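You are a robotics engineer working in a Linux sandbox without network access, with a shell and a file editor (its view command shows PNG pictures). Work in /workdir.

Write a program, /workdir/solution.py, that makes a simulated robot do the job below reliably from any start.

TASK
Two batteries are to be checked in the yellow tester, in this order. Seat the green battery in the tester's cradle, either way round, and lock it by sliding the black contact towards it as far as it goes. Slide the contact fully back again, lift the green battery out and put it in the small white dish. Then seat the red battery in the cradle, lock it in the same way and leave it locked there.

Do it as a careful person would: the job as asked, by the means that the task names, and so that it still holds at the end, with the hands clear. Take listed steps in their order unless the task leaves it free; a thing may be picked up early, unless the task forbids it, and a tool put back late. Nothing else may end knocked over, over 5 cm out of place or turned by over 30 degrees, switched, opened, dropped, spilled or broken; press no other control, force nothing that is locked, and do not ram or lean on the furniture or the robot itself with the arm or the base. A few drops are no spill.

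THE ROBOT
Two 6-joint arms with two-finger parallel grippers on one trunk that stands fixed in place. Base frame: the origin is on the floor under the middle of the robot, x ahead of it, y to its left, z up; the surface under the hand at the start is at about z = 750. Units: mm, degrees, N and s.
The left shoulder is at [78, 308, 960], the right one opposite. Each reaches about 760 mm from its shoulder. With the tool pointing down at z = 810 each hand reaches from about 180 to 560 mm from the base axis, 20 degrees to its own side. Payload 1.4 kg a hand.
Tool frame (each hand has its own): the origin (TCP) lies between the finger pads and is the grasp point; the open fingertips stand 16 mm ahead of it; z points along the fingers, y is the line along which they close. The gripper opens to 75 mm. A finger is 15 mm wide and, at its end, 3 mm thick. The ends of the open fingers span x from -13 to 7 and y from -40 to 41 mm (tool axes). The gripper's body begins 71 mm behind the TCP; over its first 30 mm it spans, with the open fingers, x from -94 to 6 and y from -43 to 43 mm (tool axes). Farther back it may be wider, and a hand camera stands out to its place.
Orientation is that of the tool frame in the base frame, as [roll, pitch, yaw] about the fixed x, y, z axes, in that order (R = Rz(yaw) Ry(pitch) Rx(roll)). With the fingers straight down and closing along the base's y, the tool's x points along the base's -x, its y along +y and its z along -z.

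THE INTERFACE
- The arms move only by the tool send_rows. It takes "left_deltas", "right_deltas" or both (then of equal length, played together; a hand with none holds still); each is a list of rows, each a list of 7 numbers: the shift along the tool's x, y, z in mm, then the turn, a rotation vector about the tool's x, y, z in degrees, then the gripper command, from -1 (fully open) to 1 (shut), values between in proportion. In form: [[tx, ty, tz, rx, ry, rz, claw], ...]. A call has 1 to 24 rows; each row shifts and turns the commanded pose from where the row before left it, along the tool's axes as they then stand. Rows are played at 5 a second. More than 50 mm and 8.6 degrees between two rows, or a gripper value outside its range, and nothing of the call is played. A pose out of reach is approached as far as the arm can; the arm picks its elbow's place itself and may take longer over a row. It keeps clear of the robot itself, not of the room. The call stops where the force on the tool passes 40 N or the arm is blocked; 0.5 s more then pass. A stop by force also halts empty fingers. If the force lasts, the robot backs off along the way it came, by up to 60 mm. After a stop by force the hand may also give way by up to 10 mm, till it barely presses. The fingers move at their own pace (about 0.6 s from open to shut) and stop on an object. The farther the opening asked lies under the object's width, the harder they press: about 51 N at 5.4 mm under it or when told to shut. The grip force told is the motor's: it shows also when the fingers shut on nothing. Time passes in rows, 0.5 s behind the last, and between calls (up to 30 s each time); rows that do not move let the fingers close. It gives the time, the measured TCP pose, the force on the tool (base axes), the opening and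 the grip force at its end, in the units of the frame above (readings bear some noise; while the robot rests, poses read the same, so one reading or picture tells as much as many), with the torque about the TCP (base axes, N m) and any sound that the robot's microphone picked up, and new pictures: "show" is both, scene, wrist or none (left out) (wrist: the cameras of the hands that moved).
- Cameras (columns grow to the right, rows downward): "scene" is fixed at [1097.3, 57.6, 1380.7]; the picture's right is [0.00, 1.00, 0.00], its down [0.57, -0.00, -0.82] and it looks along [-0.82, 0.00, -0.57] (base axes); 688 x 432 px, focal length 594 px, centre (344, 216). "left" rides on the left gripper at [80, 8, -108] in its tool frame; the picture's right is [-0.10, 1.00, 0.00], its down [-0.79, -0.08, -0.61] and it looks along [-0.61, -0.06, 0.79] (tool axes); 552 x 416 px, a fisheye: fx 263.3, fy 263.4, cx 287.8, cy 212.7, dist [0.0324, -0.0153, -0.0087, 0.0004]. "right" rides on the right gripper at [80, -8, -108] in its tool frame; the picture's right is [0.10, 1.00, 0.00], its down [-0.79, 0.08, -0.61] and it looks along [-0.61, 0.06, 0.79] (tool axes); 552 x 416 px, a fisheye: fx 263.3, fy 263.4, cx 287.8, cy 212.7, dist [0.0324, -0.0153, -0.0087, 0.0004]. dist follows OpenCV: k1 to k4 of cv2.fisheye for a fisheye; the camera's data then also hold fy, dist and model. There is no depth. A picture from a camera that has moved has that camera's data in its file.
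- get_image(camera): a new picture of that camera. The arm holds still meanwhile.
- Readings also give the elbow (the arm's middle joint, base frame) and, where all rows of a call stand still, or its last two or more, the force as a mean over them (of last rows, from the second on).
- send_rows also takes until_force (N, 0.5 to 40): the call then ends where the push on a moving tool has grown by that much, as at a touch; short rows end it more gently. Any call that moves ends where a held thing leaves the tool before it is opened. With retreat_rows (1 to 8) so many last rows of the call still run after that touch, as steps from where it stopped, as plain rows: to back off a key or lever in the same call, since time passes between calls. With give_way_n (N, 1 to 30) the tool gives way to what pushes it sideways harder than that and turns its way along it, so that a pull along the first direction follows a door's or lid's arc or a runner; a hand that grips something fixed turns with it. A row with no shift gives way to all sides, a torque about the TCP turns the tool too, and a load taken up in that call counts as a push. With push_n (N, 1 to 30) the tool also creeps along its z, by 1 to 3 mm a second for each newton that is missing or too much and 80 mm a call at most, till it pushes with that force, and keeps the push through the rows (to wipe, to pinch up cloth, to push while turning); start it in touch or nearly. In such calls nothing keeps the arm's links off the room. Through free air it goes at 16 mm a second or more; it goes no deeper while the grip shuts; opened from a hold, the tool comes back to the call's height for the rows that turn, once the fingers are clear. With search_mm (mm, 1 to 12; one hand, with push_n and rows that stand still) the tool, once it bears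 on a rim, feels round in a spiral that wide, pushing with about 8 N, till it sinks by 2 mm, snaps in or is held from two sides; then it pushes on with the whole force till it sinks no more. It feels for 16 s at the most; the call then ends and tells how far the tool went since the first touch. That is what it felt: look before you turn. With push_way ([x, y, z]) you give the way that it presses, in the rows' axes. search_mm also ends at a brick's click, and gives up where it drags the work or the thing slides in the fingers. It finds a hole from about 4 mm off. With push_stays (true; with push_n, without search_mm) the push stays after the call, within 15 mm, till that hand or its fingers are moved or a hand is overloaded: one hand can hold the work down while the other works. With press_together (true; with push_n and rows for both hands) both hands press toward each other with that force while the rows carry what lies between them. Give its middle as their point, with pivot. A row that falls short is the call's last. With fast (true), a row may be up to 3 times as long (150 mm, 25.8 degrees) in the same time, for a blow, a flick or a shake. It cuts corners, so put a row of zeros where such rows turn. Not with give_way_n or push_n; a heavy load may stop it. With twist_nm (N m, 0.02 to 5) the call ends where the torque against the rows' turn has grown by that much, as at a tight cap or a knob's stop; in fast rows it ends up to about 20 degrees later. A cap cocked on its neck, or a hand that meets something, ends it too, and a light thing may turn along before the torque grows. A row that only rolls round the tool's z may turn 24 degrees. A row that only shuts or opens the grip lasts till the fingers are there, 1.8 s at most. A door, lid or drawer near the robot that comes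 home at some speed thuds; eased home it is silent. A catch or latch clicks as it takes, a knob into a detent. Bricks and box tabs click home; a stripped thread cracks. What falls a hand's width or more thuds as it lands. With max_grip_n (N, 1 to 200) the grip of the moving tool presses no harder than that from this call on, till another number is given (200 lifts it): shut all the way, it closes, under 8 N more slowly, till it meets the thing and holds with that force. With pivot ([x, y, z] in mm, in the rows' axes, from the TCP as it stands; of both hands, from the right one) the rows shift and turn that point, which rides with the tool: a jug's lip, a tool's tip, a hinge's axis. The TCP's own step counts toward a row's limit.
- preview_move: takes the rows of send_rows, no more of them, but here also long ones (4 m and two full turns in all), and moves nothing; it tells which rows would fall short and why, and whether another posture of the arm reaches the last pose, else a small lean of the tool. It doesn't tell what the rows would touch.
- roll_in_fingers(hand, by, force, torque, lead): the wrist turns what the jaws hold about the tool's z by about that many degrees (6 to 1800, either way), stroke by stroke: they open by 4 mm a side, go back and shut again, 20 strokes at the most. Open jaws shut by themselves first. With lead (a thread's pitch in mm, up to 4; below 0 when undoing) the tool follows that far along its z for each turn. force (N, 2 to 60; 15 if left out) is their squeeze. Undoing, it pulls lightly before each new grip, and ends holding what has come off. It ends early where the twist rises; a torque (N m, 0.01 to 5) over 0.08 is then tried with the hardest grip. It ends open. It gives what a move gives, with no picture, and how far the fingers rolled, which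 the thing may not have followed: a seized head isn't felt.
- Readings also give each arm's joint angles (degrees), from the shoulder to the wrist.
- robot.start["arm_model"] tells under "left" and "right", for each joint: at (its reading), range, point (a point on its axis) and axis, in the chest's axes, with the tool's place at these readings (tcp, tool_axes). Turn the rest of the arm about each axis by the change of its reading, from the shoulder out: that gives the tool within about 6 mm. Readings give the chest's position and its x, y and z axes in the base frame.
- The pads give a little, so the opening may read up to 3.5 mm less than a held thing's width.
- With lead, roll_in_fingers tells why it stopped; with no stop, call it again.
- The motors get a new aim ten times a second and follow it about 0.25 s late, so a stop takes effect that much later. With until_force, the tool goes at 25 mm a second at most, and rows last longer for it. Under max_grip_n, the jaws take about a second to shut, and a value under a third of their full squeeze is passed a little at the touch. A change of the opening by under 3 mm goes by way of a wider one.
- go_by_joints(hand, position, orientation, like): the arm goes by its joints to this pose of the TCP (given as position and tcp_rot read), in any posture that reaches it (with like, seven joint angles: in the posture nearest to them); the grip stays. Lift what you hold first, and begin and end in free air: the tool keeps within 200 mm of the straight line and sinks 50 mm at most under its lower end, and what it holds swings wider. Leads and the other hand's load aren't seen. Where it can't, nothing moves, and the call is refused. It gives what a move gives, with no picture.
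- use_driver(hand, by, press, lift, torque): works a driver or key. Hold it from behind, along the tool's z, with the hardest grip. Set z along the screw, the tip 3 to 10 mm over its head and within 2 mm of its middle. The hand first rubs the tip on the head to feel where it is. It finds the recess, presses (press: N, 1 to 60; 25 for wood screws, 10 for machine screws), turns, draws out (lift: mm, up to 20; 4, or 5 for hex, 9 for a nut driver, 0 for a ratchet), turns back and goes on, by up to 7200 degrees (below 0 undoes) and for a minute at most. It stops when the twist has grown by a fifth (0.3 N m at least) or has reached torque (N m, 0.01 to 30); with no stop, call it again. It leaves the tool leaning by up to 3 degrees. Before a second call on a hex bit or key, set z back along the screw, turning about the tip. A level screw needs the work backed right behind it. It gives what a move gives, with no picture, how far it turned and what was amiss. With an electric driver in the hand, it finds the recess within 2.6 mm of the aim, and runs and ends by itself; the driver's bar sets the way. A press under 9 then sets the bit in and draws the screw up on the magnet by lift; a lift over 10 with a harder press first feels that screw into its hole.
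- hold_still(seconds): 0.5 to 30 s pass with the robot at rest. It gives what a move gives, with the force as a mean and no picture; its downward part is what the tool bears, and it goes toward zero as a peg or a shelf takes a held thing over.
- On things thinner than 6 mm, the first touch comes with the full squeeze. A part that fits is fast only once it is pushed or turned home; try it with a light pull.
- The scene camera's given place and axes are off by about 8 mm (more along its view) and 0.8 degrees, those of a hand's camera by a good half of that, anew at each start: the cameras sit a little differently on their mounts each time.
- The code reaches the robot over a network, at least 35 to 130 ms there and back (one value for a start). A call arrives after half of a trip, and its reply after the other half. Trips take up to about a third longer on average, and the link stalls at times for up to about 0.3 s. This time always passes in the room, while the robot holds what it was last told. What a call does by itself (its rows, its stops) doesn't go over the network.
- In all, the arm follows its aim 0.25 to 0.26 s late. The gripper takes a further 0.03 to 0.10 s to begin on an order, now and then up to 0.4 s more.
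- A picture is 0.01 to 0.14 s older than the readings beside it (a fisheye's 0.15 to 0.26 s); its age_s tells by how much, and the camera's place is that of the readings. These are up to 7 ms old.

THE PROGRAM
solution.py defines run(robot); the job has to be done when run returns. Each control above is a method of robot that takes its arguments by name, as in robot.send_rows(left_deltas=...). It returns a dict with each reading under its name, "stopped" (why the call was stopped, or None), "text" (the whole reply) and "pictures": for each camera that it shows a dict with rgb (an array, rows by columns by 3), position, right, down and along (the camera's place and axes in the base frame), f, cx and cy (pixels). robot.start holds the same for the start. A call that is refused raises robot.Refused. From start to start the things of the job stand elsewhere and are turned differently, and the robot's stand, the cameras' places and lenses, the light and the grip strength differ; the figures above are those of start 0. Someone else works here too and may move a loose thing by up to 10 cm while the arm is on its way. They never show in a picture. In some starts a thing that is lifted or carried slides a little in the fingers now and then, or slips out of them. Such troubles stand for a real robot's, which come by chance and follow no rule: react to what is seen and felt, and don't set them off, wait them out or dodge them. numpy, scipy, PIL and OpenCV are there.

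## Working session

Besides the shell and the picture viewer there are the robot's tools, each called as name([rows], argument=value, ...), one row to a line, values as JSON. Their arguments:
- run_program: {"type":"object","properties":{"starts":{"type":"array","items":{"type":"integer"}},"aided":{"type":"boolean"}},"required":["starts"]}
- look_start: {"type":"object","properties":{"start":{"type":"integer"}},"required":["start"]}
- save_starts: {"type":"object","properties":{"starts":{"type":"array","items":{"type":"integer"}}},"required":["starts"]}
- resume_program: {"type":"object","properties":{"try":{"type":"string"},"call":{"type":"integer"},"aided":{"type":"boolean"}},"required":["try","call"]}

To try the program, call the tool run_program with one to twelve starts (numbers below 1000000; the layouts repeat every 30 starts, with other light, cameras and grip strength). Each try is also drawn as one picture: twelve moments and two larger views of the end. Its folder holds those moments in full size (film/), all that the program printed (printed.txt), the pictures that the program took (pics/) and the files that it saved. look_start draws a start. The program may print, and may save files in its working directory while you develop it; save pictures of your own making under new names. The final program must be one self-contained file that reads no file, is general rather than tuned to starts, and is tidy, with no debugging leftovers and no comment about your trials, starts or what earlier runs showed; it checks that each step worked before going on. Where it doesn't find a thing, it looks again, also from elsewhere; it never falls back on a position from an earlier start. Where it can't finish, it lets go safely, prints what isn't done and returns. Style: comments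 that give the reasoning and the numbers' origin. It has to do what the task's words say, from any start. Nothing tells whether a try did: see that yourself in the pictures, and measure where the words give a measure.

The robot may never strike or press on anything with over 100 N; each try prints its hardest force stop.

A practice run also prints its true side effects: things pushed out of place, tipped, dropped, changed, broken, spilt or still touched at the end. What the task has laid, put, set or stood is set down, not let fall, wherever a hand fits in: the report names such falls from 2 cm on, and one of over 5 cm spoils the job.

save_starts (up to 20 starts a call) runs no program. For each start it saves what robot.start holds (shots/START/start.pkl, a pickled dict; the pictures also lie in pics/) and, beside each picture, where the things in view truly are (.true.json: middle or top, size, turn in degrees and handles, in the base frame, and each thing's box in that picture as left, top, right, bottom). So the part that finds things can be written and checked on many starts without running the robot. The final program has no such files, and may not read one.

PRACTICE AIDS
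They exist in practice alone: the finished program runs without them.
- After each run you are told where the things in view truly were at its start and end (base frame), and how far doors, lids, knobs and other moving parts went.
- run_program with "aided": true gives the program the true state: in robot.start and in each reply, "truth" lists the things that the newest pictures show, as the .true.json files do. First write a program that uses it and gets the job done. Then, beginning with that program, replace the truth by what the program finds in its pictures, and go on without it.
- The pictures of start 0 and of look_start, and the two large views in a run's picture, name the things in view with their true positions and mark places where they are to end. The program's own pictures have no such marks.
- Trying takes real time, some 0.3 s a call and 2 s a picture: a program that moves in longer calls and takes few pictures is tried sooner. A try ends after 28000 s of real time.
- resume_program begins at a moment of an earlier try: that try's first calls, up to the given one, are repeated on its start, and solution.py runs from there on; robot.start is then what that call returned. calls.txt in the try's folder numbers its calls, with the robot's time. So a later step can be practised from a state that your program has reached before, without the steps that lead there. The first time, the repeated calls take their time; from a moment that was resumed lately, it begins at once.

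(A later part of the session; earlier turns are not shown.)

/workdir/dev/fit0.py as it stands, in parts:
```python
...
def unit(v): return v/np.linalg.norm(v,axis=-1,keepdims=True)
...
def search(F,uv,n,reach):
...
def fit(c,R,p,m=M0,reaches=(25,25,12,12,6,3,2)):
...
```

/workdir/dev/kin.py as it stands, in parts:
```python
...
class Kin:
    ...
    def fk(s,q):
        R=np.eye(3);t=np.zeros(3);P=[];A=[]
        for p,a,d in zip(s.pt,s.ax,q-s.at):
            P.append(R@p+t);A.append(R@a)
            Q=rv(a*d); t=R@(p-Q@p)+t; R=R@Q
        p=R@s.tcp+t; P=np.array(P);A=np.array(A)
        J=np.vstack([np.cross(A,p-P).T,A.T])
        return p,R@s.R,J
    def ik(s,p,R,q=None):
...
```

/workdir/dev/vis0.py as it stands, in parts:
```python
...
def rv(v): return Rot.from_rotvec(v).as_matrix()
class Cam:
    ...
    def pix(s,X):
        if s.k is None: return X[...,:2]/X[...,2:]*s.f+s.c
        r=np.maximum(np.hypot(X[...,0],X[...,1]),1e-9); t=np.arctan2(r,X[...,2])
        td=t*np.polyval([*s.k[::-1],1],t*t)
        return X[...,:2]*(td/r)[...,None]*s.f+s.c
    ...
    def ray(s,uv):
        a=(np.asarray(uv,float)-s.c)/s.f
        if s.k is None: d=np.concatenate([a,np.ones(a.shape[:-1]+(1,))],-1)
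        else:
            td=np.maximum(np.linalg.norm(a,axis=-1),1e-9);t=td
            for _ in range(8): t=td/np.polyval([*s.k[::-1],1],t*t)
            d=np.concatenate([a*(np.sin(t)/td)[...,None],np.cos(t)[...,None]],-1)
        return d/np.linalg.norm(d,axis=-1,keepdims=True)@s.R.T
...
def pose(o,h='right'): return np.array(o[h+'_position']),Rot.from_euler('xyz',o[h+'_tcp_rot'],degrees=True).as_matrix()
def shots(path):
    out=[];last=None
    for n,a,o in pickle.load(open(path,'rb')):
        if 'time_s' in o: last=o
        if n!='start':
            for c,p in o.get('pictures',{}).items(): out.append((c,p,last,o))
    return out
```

View /workdir/pics/m1.png

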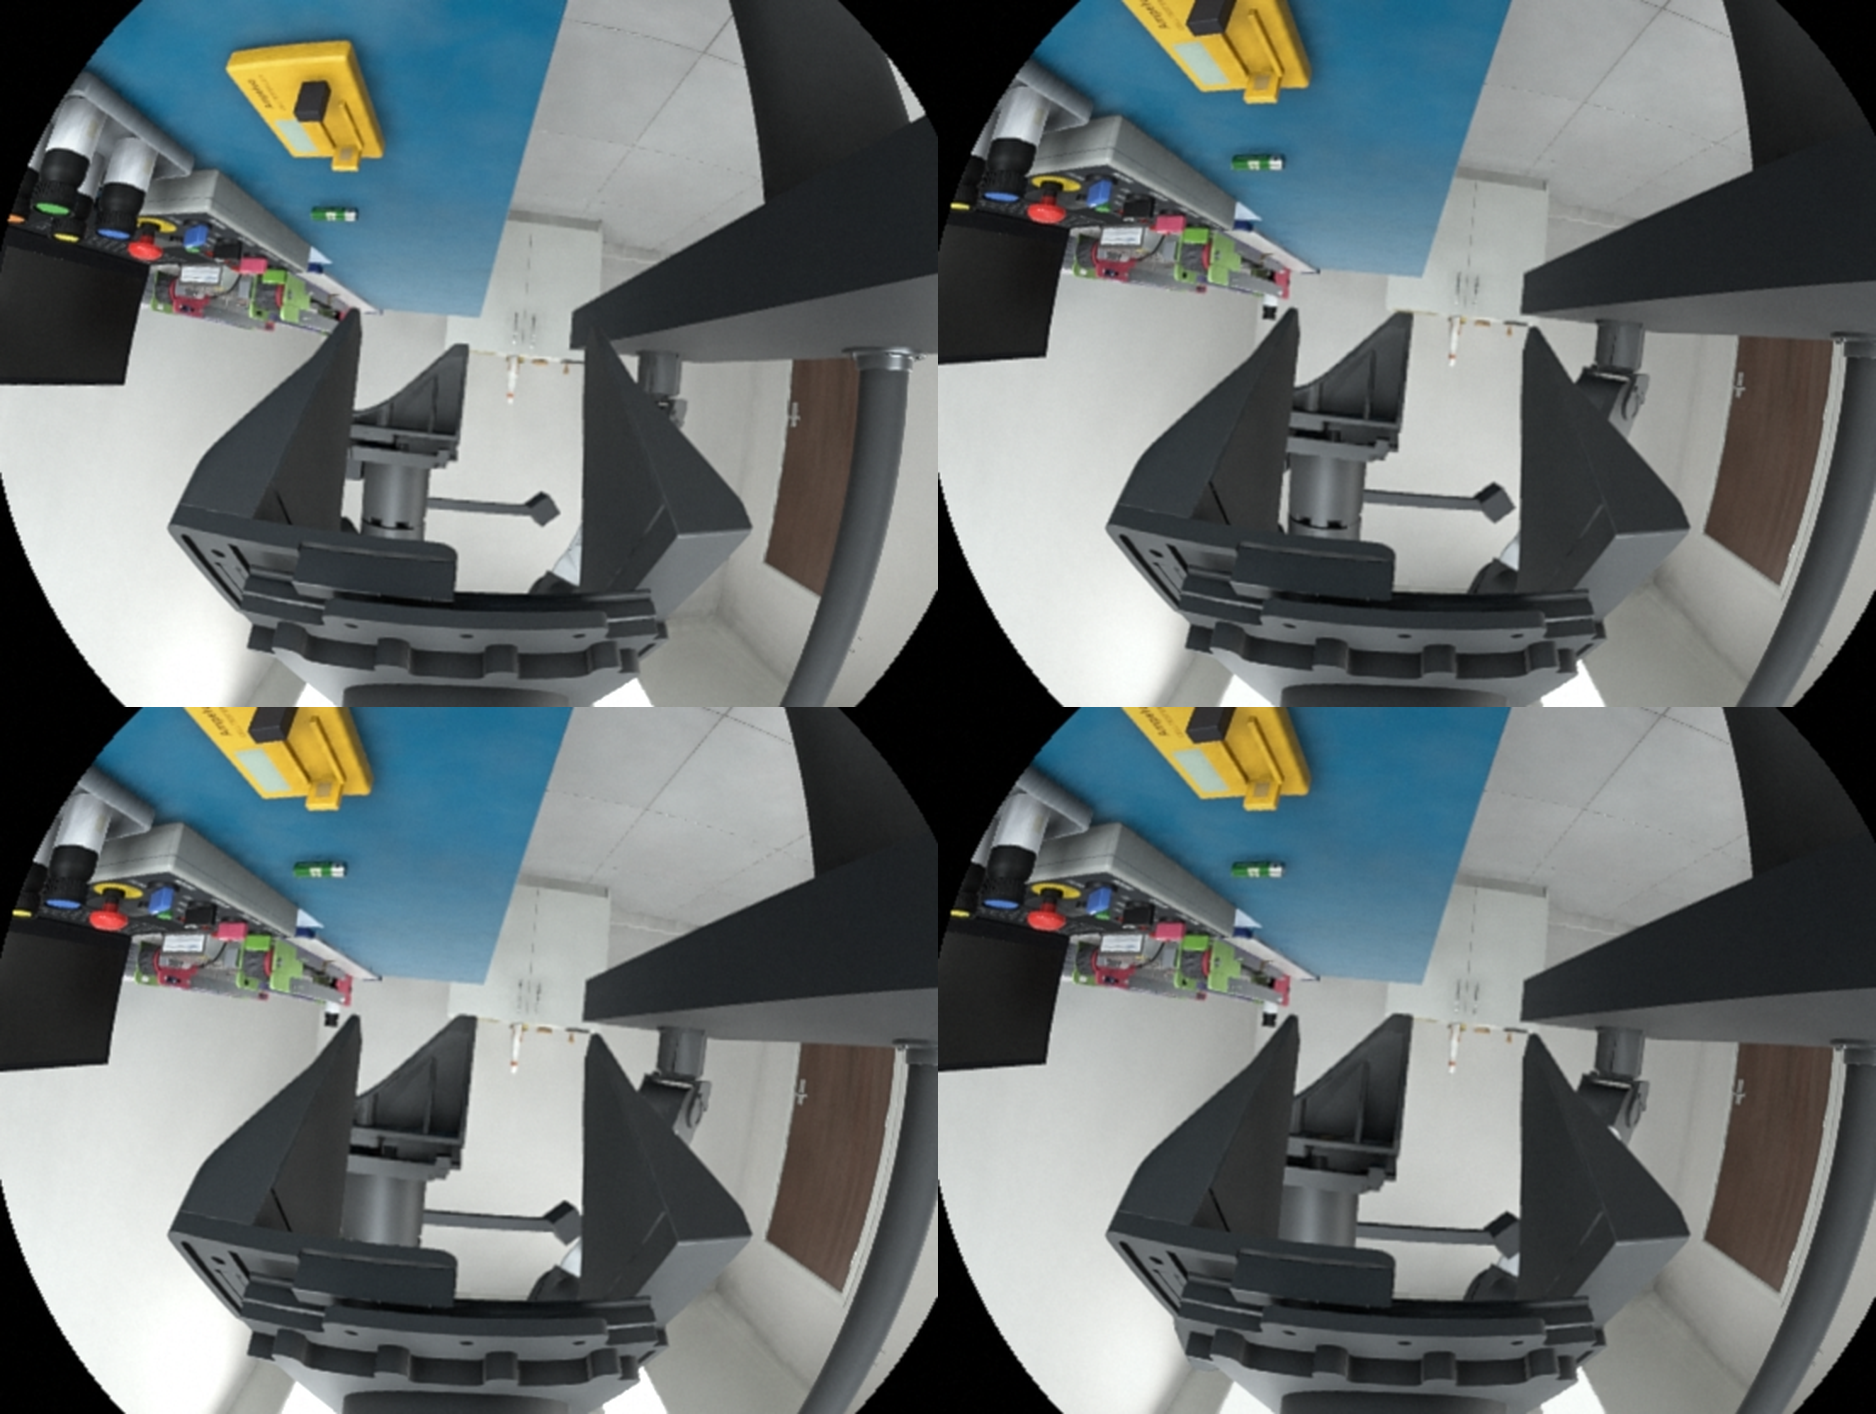

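```bash
cd /workdir; cat > dev/fing.py <<'E'
import sys,glob; sys.path.insert(0,'dev')
from fit0 import *
np.set_printoptions(precision=2,suppress=True,linewidth=200)
# nominal mounts
G=[]
for i in range(40):
    s=pickle.load(open(f'shots/{i}/start.pkl','rb'))
    for h in('left','right'): G.append((h,[(Cam(s['pictures'][h]),s[h+'_gripper_width'],pose(s,h))]))
S=shots('runs/004_start0/log.pkl')
for h in('left','right'):
    G[h=='right'][1].extend([(Cam(p),o[h+'_gripper_width'],pose(o,h)) for hh,p,o,_ in S[:12] if hh==h])
for h,v in G[:12]:
    c,w,(p,R)=v[0];print(h,R.T@(c.p-p),np.degrees(Rot.from_matrix(R.T@c.R).as_rotvec()),c.f,c.c,c.k)
for h,v in G:
    for c,w,(p,R) in v: c.p=R.T@(c.p-p);c.R=R.T@c.R;c.F=-gaussian_filter(c.rgb.max(2),.6)
c=G[1][1][0][0]
def back(u,v,y):
    d=c.ray([u,v]);return c.p+d*(y-c.p[1])/d[1]
for u,v,y in [(160+410/8,170+92/8,-37.5),(160+425/8,170+210/8,-37.5),(160+355/8,170+800/8,-37.5),(160+1510/8,170+180/8,37.5),(160+1475/8,170+285/8,37.5),(160+1468/8,170+800/8,37.5)]: print(back(u-.5,v-.5,y))
pickle.dump(G,open('/tmp/G.pkl','wb'))
E
python3 dev/fing.py
```

```text
left [  78.3     7.06 -108.26] [-28.36 -31.31  91.76] [263.3 263.4] [287.8 212.7] [ 0.03 -0.02 -0.01  0.  ]
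right [  79.92   -8.68 -106.82] [-30.51 -27.68  81.15] [263.3 263.4] [287.8 212.7] [ 0.03 -0.02 -0.01  0.  ]
left [  81.29    7.82 -108.15] [-28.44 -31.38  91.68] [263.3 263.4] [287.8 212.7] [ 0.03 -0.02 -0.01  0.  ]
right [  80.57   -7.   -106.51] [-30.57 -27.75  81.02] [263.3 263.4] [287.8 212.7] [ 0.03 -0.02 -0.01  0.  ]
left [  79.27    6.9  -108.19] [-28.33 -31.3   91.7 ] [263.3 263.4] [287.8 212.7] [ 0.03 -0.02 -0.01  0.  ]
right [  79.51   -8.84 -106.49] [-30.48 -27.55  80.98] [263.3 263.4] [287.8 212.7] [ 0.03 -0.02 -0.01  0.  ]
left [  81.25    7.93 -108.25] [-28.42 -31.34  91.8 ] [263.3 263.4] [287.8 212.7] [ 0.03 -0.02 -0.01  0.  ]
right [  80.49   -6.84 -106.8 ] [-30.58 -27.65  81.12] [263.3 263.4] [287.8 212.7] [ 0.03 -0.02 -0.01  0.  ]
left [  80.42    8.79 -108.26] [-28.5  -31.49  91.83] [263.3 263.4] [287.8 212.7] [ 0.03 -0.02 -0.01  0.  ]
right [  79.4    -7.15 -106.85] [-30.54 -27.85  81.1 ] [263.3 263.4] [287.8 212.7] [ 0.03 -0.02 -0.01  0.  ]
left [  81.31    7.98 -107.85] [-28.53 -31.42  91.8 ] [263.3 263.4] [287.8 212.7] [ 0.03 -0.02 -0.01  0.  ]
right [  80.32   -6.69 -106.95] [-30.63 -27.79  81.12] [263.3 263.4] [287.8 212.7] [ 0.03 -0.02 -0.01  0.  ]
[ 17.84 -37.5   -7.08]
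[  8.98 -37.5   -5.89]
[-12.35 -37.5  -33.17]
[-4.53 37.5  28.96]
[-15.91  37.5   30.56]
[-41.1   37.5   -2.67]
```

```bash
cd /workdir; cat > dev/fing2.py <<'E'
import sys,glob; sys.path.insert(0,'dev')
from fit0 import *
from scipy.sparse import lil_matrix
np.set_printoptions(precision=2,suppress=True,linewidth=200)
G=pickle.load(open('/tmp/G.pkl','rb'))
# outline: O(outer base) K A B C D
V0=np.array([[6,25,-42],[6,7,-12],[6,2.2,16],[6,0,16],[-6,0,16],[-30,0,-17.]])
NS=[6,10,2,4,10]
def pts(V,w):
    P=[];T=[];sg=[]
    for s in(-1,1):
        W=V.copy();W[:,1]=s*(W[:,1]+w/2)
        for k in range(5):
            f=np.linspace(.15,.85,NS[k]) if k!=2 else np.array([.4,.6])
            P.append(W[k]+f[:,None]*(W[k+1]-W[k]));T.append(np.tile(unit(W[k+1]-W[k]),(len(f),1)));sg+= [s]*len(f)
    return np.vstack(P),np.vstack(T),np.array(sg)
def prj(c,y,P): return c.pix((P-c.p-y[:3])@(rv(np.radians(y[3:]))@c.R))
def meas(c,w,V,y,reach):
    P,T,sg=pts(V,w);uv=prj(c,y,P);t=unit(prj(c,y,P+.1*T)-uv);n=t[:,::-1]*[1,-1]*-sg[:,None]
    d,g=search(c.F,uv,n,reach);ok=g>12
    if w<28: ok&=np.tile(np.arange(32)<16,2)
    return uv+d[:,None]*n,n,ok
V=V0.copy();Y=np.zeros((len(G),6))
def res(v,ms,V,y): return np.concatenate([((prj(c,y,pts(V,w)[0])-q)*n).sum(1)[ok]/.3 for (c,w,_),(q,n,ok) in zip(v,ms)]+[y[:3]/2.5/3,y[3:]/.3/1])
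for it,reach in enumerate([12,8,5,4,3,2,2]):
    MS=[]
    for g,(h,v) in enumerate(G):
        ms=[meas(c,w,V,Y[g],reach) for c,w,_ in v];MS.append(ms)
        Y[g]=least_squares(lambda y:res(v,ms,V,y),Y[g],loss='soft_l1',f_scale=1.5,max_nfev=12).x
    if it<1: continue
    # joint Gauss-Newton with IRLS
    for k in range(3):
        n=18+6*len(G);H=np.zeros((n,n));b=np.zeros(n);E=[]
        for g,(h,v) in enumerate(G):
            x=np.r_[V.ravel(),Y[g]];f=lambda x:res(v,MS[g],x[:18].reshape(6,3),x[18:])
            r=f(x);J=np.array([(f(x+1e-3*e)-r)/1e-3 for e in np.eye(24)]).T
            W=1/(1+(r/1.5)**2);W[-6:]=1;W[-6:-3]=9;ix=np.r_[0:18,18+6*g:24+6*g]
            H[np.ix_(ix,ix)]+=J.T@(W[:,None]*J);b[ix]+=J.T@(W*r);E.append(np.median(np.abs(r))*.3)
        pw=np.full(18,.02);pw[[2,17]]=1e3;pw[[10,13,16]]=.3
        H[:18,:18]+=np.diag(pw);b[:18]+=pw*(V-V0).ravel()
        d=-np.linalg.solve(H,b);V+=d[:18].reshape(6,3);Y+=d[18:].reshape(-1,6)
    print(it,V.ravel(),np.median(E),np.max(E))
print(V);print('mean',Y.mean(0),'sd',Y.std(0));print(Y[:12])
print('true pos sd',np.std([v[0][0].p+y[:3] for (h,v),y in zip(G[::2],Y[::2])],0), 'given sd',np.std([v[0][0].p for (h,v) in G[::2]],0))
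print('L',Y[::2].mean(0),'R',Y[1::2].mean(0))
ims=[]
for g in (1,2,7,8):
    c,w,_=G[g][1][0];im=cv2.resize(c.rgb[160:260,160:410].astype(np.uint8),None,fx=4,fy=4,interpolation=cv2.INTER_CUBIC)
    for u in (prj(c,Y[g],pts(V,w)[0])-[160,160]+.5)*4: cv2.circle(im,tuple(u.astype(int).tolist()),1,(255,0,0),-1)
    ims.append(im)
cv2.imwrite('pics/m1.png',np.vstack([np.hstack(ims[:2]),np.hstack(ims[2:])])[...,::-1])
E
time python3 dev/fing2.py
```

```text
1 [  7.7   18.89 -42.     7.22   7.18 -11.72   6.59   2.64  16.4    6.14   0.28  16.86  -5.01  -0.18  16.12 -33.67   0.64 -17.  ] 0.12233605269442949 0.7433759313799327
2 [  7.34  19.83 -42.     6.81   7.33 -10.61   6.61   2.68  16.58   5.72   0.35  17.5   -5.74  -0.08  16.23 -34.68   0.98 -17.  ] 0.10110804050868004 0.21385001605691037
3 [  7.12  20.12 -42.     6.76   7.37 -10.55   6.58   2.67  16.75   5.6    0.35  17.6   -6.06  -0.08  16.04 -34.69   1.03 -17.  ] 0.10272966630498284 0.19926805896176517
4 [  7.11  20.12 -42.     6.76   7.37 -10.56   6.57   2.67  16.8    5.46   0.36  17.71  -6.23  -0.08  15.87 -34.72   1.05 -17.  ] 0.10085471137657036 0.1983440872424979
5 [  7.06  20.18 -42.     6.72   7.39 -10.5    6.58   2.66  16.83   5.42   0.36  17.73  -6.35  -0.08  15.78 -34.74   1.07 -17.  ] 0.10201828911410718 0.19562767905924636
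6 [  7.06  20.17 -42.     6.72   7.4  -10.51   6.58   2.65  16.85   5.35   0.36  17.78  -6.44  -0.08  15.72 -34.73   1.07 -17.  ] 0.10062682763876243 0.19364500501727946
[[  7.06  20.17 -42.  ]
 [  6.72   7.4  -10.51]
 [  6.58   2.65  16.85]
 [  5.35   0.36  17.78]
 [ -6.44  -0.08  15.72]
 [-34.73   1.07 -17.  ]]
mean [ 0.01  0.09 -0.01 -0.14 -0.   -0.02] sd [3.95 2.88 3.75 0.28 0.27 0.25]
[[-1.92  0.02 -0.41  0.12 -0.37 -0.2 ]
 [ 1.51  5.85  2.75 -0.2  -0.03  0.26]
 [-1.89  1.19  2.82 -0.61  0.1   0.18]
 [-2.22 -1.91 -0.48  0.02 -0.07 -0.05]
 [-6.24 -1.24  4.13  0.34  0.14  0.04]
 [ 6.8  -0.71 -8.69 -0.09  0.05  0.55]
 [ 2.59 -3.4  -5.56 -0.2   0.21  0.25]
 [ 1.88 -0.02 -4.39  0.22  0.1  -0.16]
 [-0.85 -0.52  3.05 -0.39 -0.1   0.15]
 [-6.2  -0.79  5.36  0.09  0.25 -0.16]
 [-2.17  1.3   1.77 -0.29 -0.03  0.2 ]
 [ 1.49 -2.2   0.55  0.22  0.19  0.  ]]
true pos sd [3.52 2.79 3.19] given sd [0.97 0.83 0.13]
L [-0.66  0.16  0.63 -0.11 -0.06  0.02] R [ 0.67  0.03 -0.65 -0.18  0.06 -0.06]
real	0m28.352s
user	0m26.333s
sys	0m0.638s
```

View /workdir/pics/m1.png

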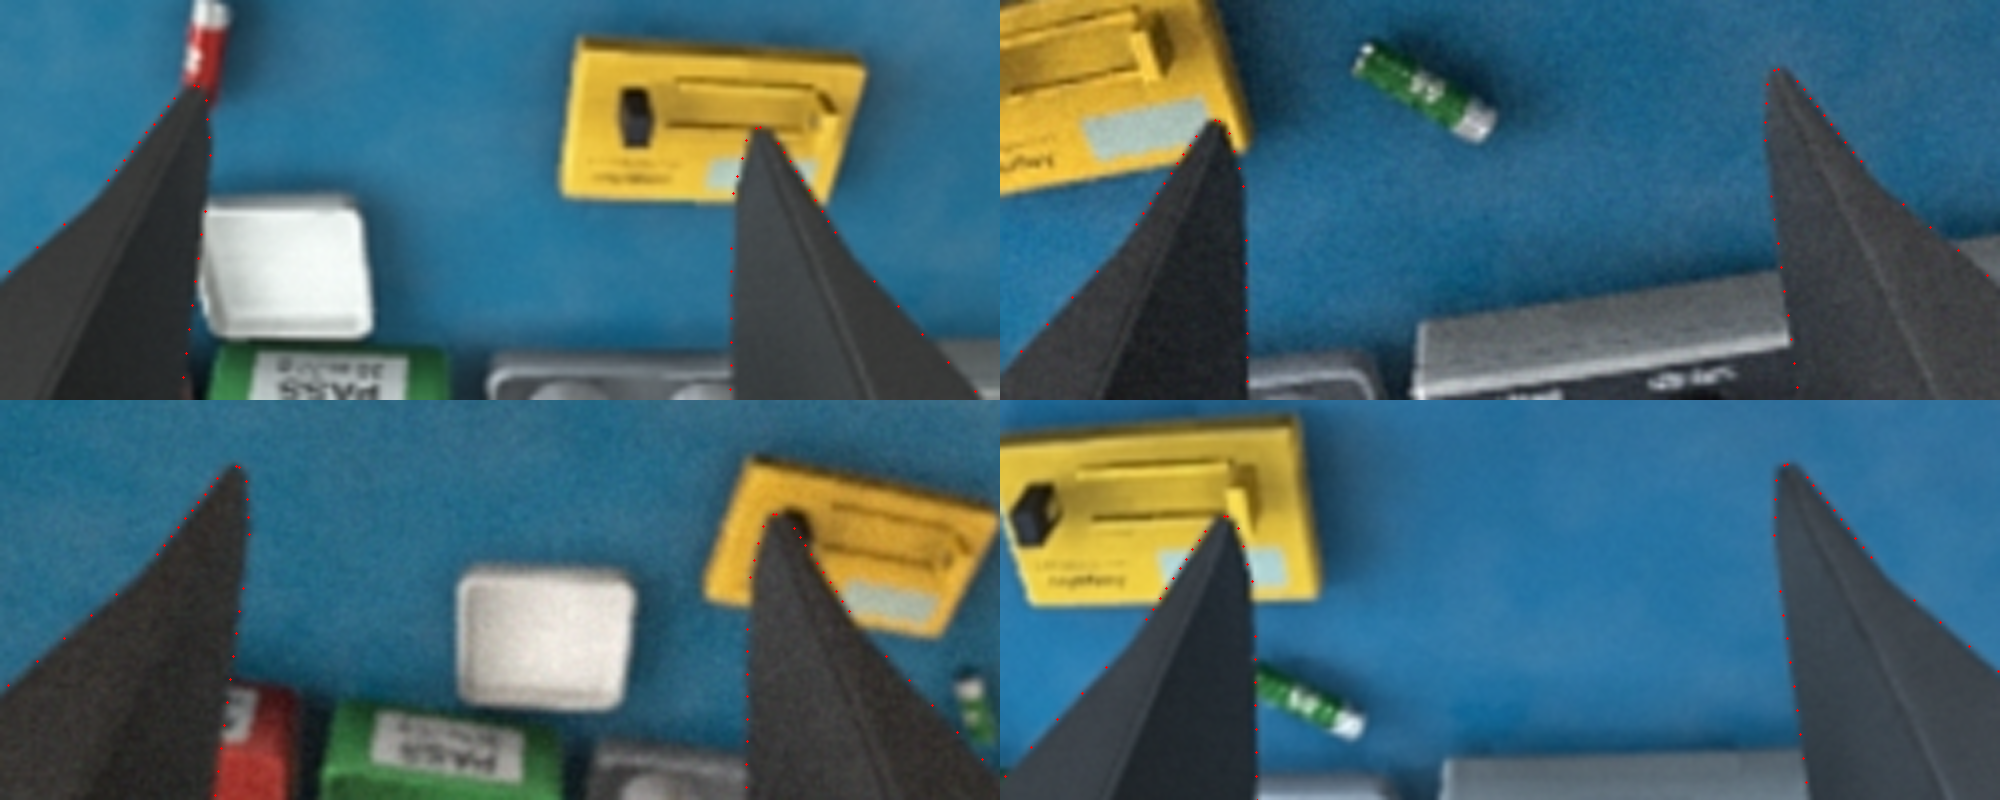

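```bash
cd /workdir; cat > dev/a4.py <<'E'
import sys; sys.path.insert(0,'dev')
from fit0 import *
from kin import Kin
np.set_printoptions(precision=2,suppress=True,linewidth=200)
S=shots('runs/003_start0/log.pkl');O=np.array([421,-47,764.])
st=pickle.load(open('runs/003_start0/log.pkl','rb'))[0][2]
Y={'left':np.array([-1.92,0.02,-0.41,0.12,-0.37,-0.2]),'right':np.array([1.51,5.85,2.75,-0.2,-0.03,0.26])}
m=np.array([3.29,35,57.5,24.58,41.31,-1.86,43.86,7.22,-43.53,-33.92,21.58,14.53])
A=[];B=[]
for i,(h,pic,o,_) in enumerate(S[:17]):
    c=Cam(pic);tp,tR=pose(o,h);mp=tR.T@(c.p-tp)
    c.p=c.p+tR@Y[h][:3];c.R=tR@rv(np.radians(Y[h][3:]))@tR.T@c.R
    R,p,e,n,N=fit(c,np.eye(3),O,m)
    true=R.T@(tp-p)+O;k=Kin(st,h);q=k.ik(tp,tR,np.radians(o[h+'_joint angles'])[k.idx]);J=k.fk(q)[2]
    er=np.r_[true-tp,Rot.from_matrix(R.T).as_rotvec()]
    print(i,h,'mount',mp,'rot',np.degrees(er[3:]),'pos',er[:3],'dq',np.degrees(np.linalg.solve(J,er)),round(e,2))
    if h=='right' and i not in(1,2,3): A.append(J*np.array([1,1,1,200,200,200])[:,None]);B.append(er*[1,1,1,200,200,200])
x=np.linalg.lstsq(np.vstack(A),np.concatenate(B),rcond=None)[0];print(np.degrees(x))
for a,b in zip(A,B): r=b-a@x;print(r[:3],np.degrees(r[3:]/200))
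E
python3 dev/a4.py
```

```text
0 right mount [  81.13   -8.02 -106.81] rot [ 2.71 -0.93 -1.38] pos [-2.63  2.71 -3.09] dq [-0.16 -2.89  5.33 -4.88 -1.51  1.21] 0.07
1 right mount [  81.05   -7.92 -106.96] rot [ 2.66 -0.8  -1.35] pos [-2.36  2.93 -3.08] dq [-0.17 -2.63  4.9  -4.57 -1.55  1.18] 0.08
2 right mount [  80.96   -7.9  -107.27] rot [ 2.61 -0.77 -1.35] pos [-2.05  3.05 -3.3 ] dq [-0.18 -2.46  4.66 -4.45 -1.53  1.18] 0.08
3 right mount [  80.89   -8.04 -107.3 ] rot [ 2.66 -0.74 -1.35] pos [-2.05  2.85 -3.31] dq [-0.22 -2.5   4.72 -4.48 -1.58  1.15] 0.09
4 right mount [  81.06   -8.33 -107.1 ] rot [ 2.7  -0.86 -1.37] pos [-2.67  2.91 -3.34] dq [-0.14 -2.78  5.22 -4.82 -1.53  1.23] 0.09
5 right mount [  81.     -7.96 -106.96] rot [ 2.36 -0.9  -1.03] pos [-3.26  4.49 -2.01] dq [ 0.18 -2.12  3.97 -4.04 -1.23  1.23] 0.07
6 right mount [  81.27   -7.97 -107.38] rot [ 2.01 -0.78 -0.71] pos [-2.44  3.35  1.26] dq [ 0.06 -1.72  2.91 -3.24 -1.09  1.03] 0.09
7 right mount [  81.22   -7.76 -107.37] rot [ 1.94 -0.82 -0.84] pos [-1.76  3.36  1.52] dq [ 0.01 -1.57  2.5  -2.92 -1.11  1.09] 0.07
8 right mount [  80.86   -7.96 -106.73] rot [ 2.29 -0.54 -1.16] pos [-2.17  3.28 -2.4 ] dq [-0.07 -2.86  5.7  -4.76 -1.35  1.11] 0.09
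9 right mount [  79.58   -8.95 -107.03] rot [ 2.07 -1.05 -1.06] pos [-1.43  2.62 -1.29] dq [-0.16 -2.72  5.26 -4.5  -1.26  0.88] 0.11
10 right mount [  80.26   -9.49 -106.12] rot [ 2.42 -1.72 -1.2 ] pos [1.91 4.05 3.08] dq [-0.21 -5.37  9.65 -6.97 -1.26  1.02] 0.09
11 right mount [  80.61   -8.79 -107.4 ] rot [ 2.34 -1.23 -1.41] pos [-0.62  1.38 -2.71] dq [-0.41 -4.49  8.96 -6.71 -1.42  0.98] 0.06
12 right mount [  79.1    -8.63 -106.76] rot [ 1.63 -1.   -1.26] pos [-1.33  1.61 -0.08] dq [-0.11 -3.48  6.83 -5.03 -0.95  1.14] 0.11
13 right mount [  79.38   -8.94 -106.95] rot [ 2.35 -1.25 -1.26] pos [-1.08  1.63 -0.87] dq [ -0.35  -8.56  17.03 -10.76  -1.58   0.72] 0.1
14 left mount [  78.89    9.01 -107.91] rot [3.4  0.64 0.39] pos [ 0.47 10.72 -5.3 ] dq [-0.23  1.56 -2.01  3.3   2.07 -0.38] 0.09
15 left mount [  78.95    8.91 -108.  ] rot [3.58 0.89 0.37] pos [ 1.16 10.48 -4.75] dq [-0.27  2.02 -3.09  4.25  2.   -0.43] 0.07
16 left mount [  78.73    8.79 -107.71] rot [3.42 1.02 0.19] pos [ 1.15 10.6  -4.7 ] dq [-0.36  2.23 -3.4   4.39  1.7  -0.56] 0.09
[-0.15 -1.98  3.7  -3.54 -1.34  0.95]
[-0.81  0.04 -0.55] [ 0.52 -0.37 -0.28]
[-0.87  0.23 -0.84] [ 0.5  -0.31 -0.28]
[-0.69  2.46 -0.14] [ 0.16 -0.35  0.04]
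[1.76 2.27 1.36] [-0.08 -0.29  0.09]
[2.86 2.28 1.98] [-0.11 -0.21 -0.02]
[-1.89 -0.61 -1.42] [ 0.08 -0.06 -0.09]
[-1.41 -1.26 -0.83] [ 0.01 -0.15  0.05]
[-0.96 -1.28  2.68] [ 0.35 -0.79 -0.14]
[-1.94 -3.3  -1.82] [ 0.28 -0.32 -0.29]
[-3.26 -2.7  -1.25] [-0.42 -0.06 -0.15]
[-4.65 -3.76 -1.29] [ 0.47 -0.31 -0.01]
```

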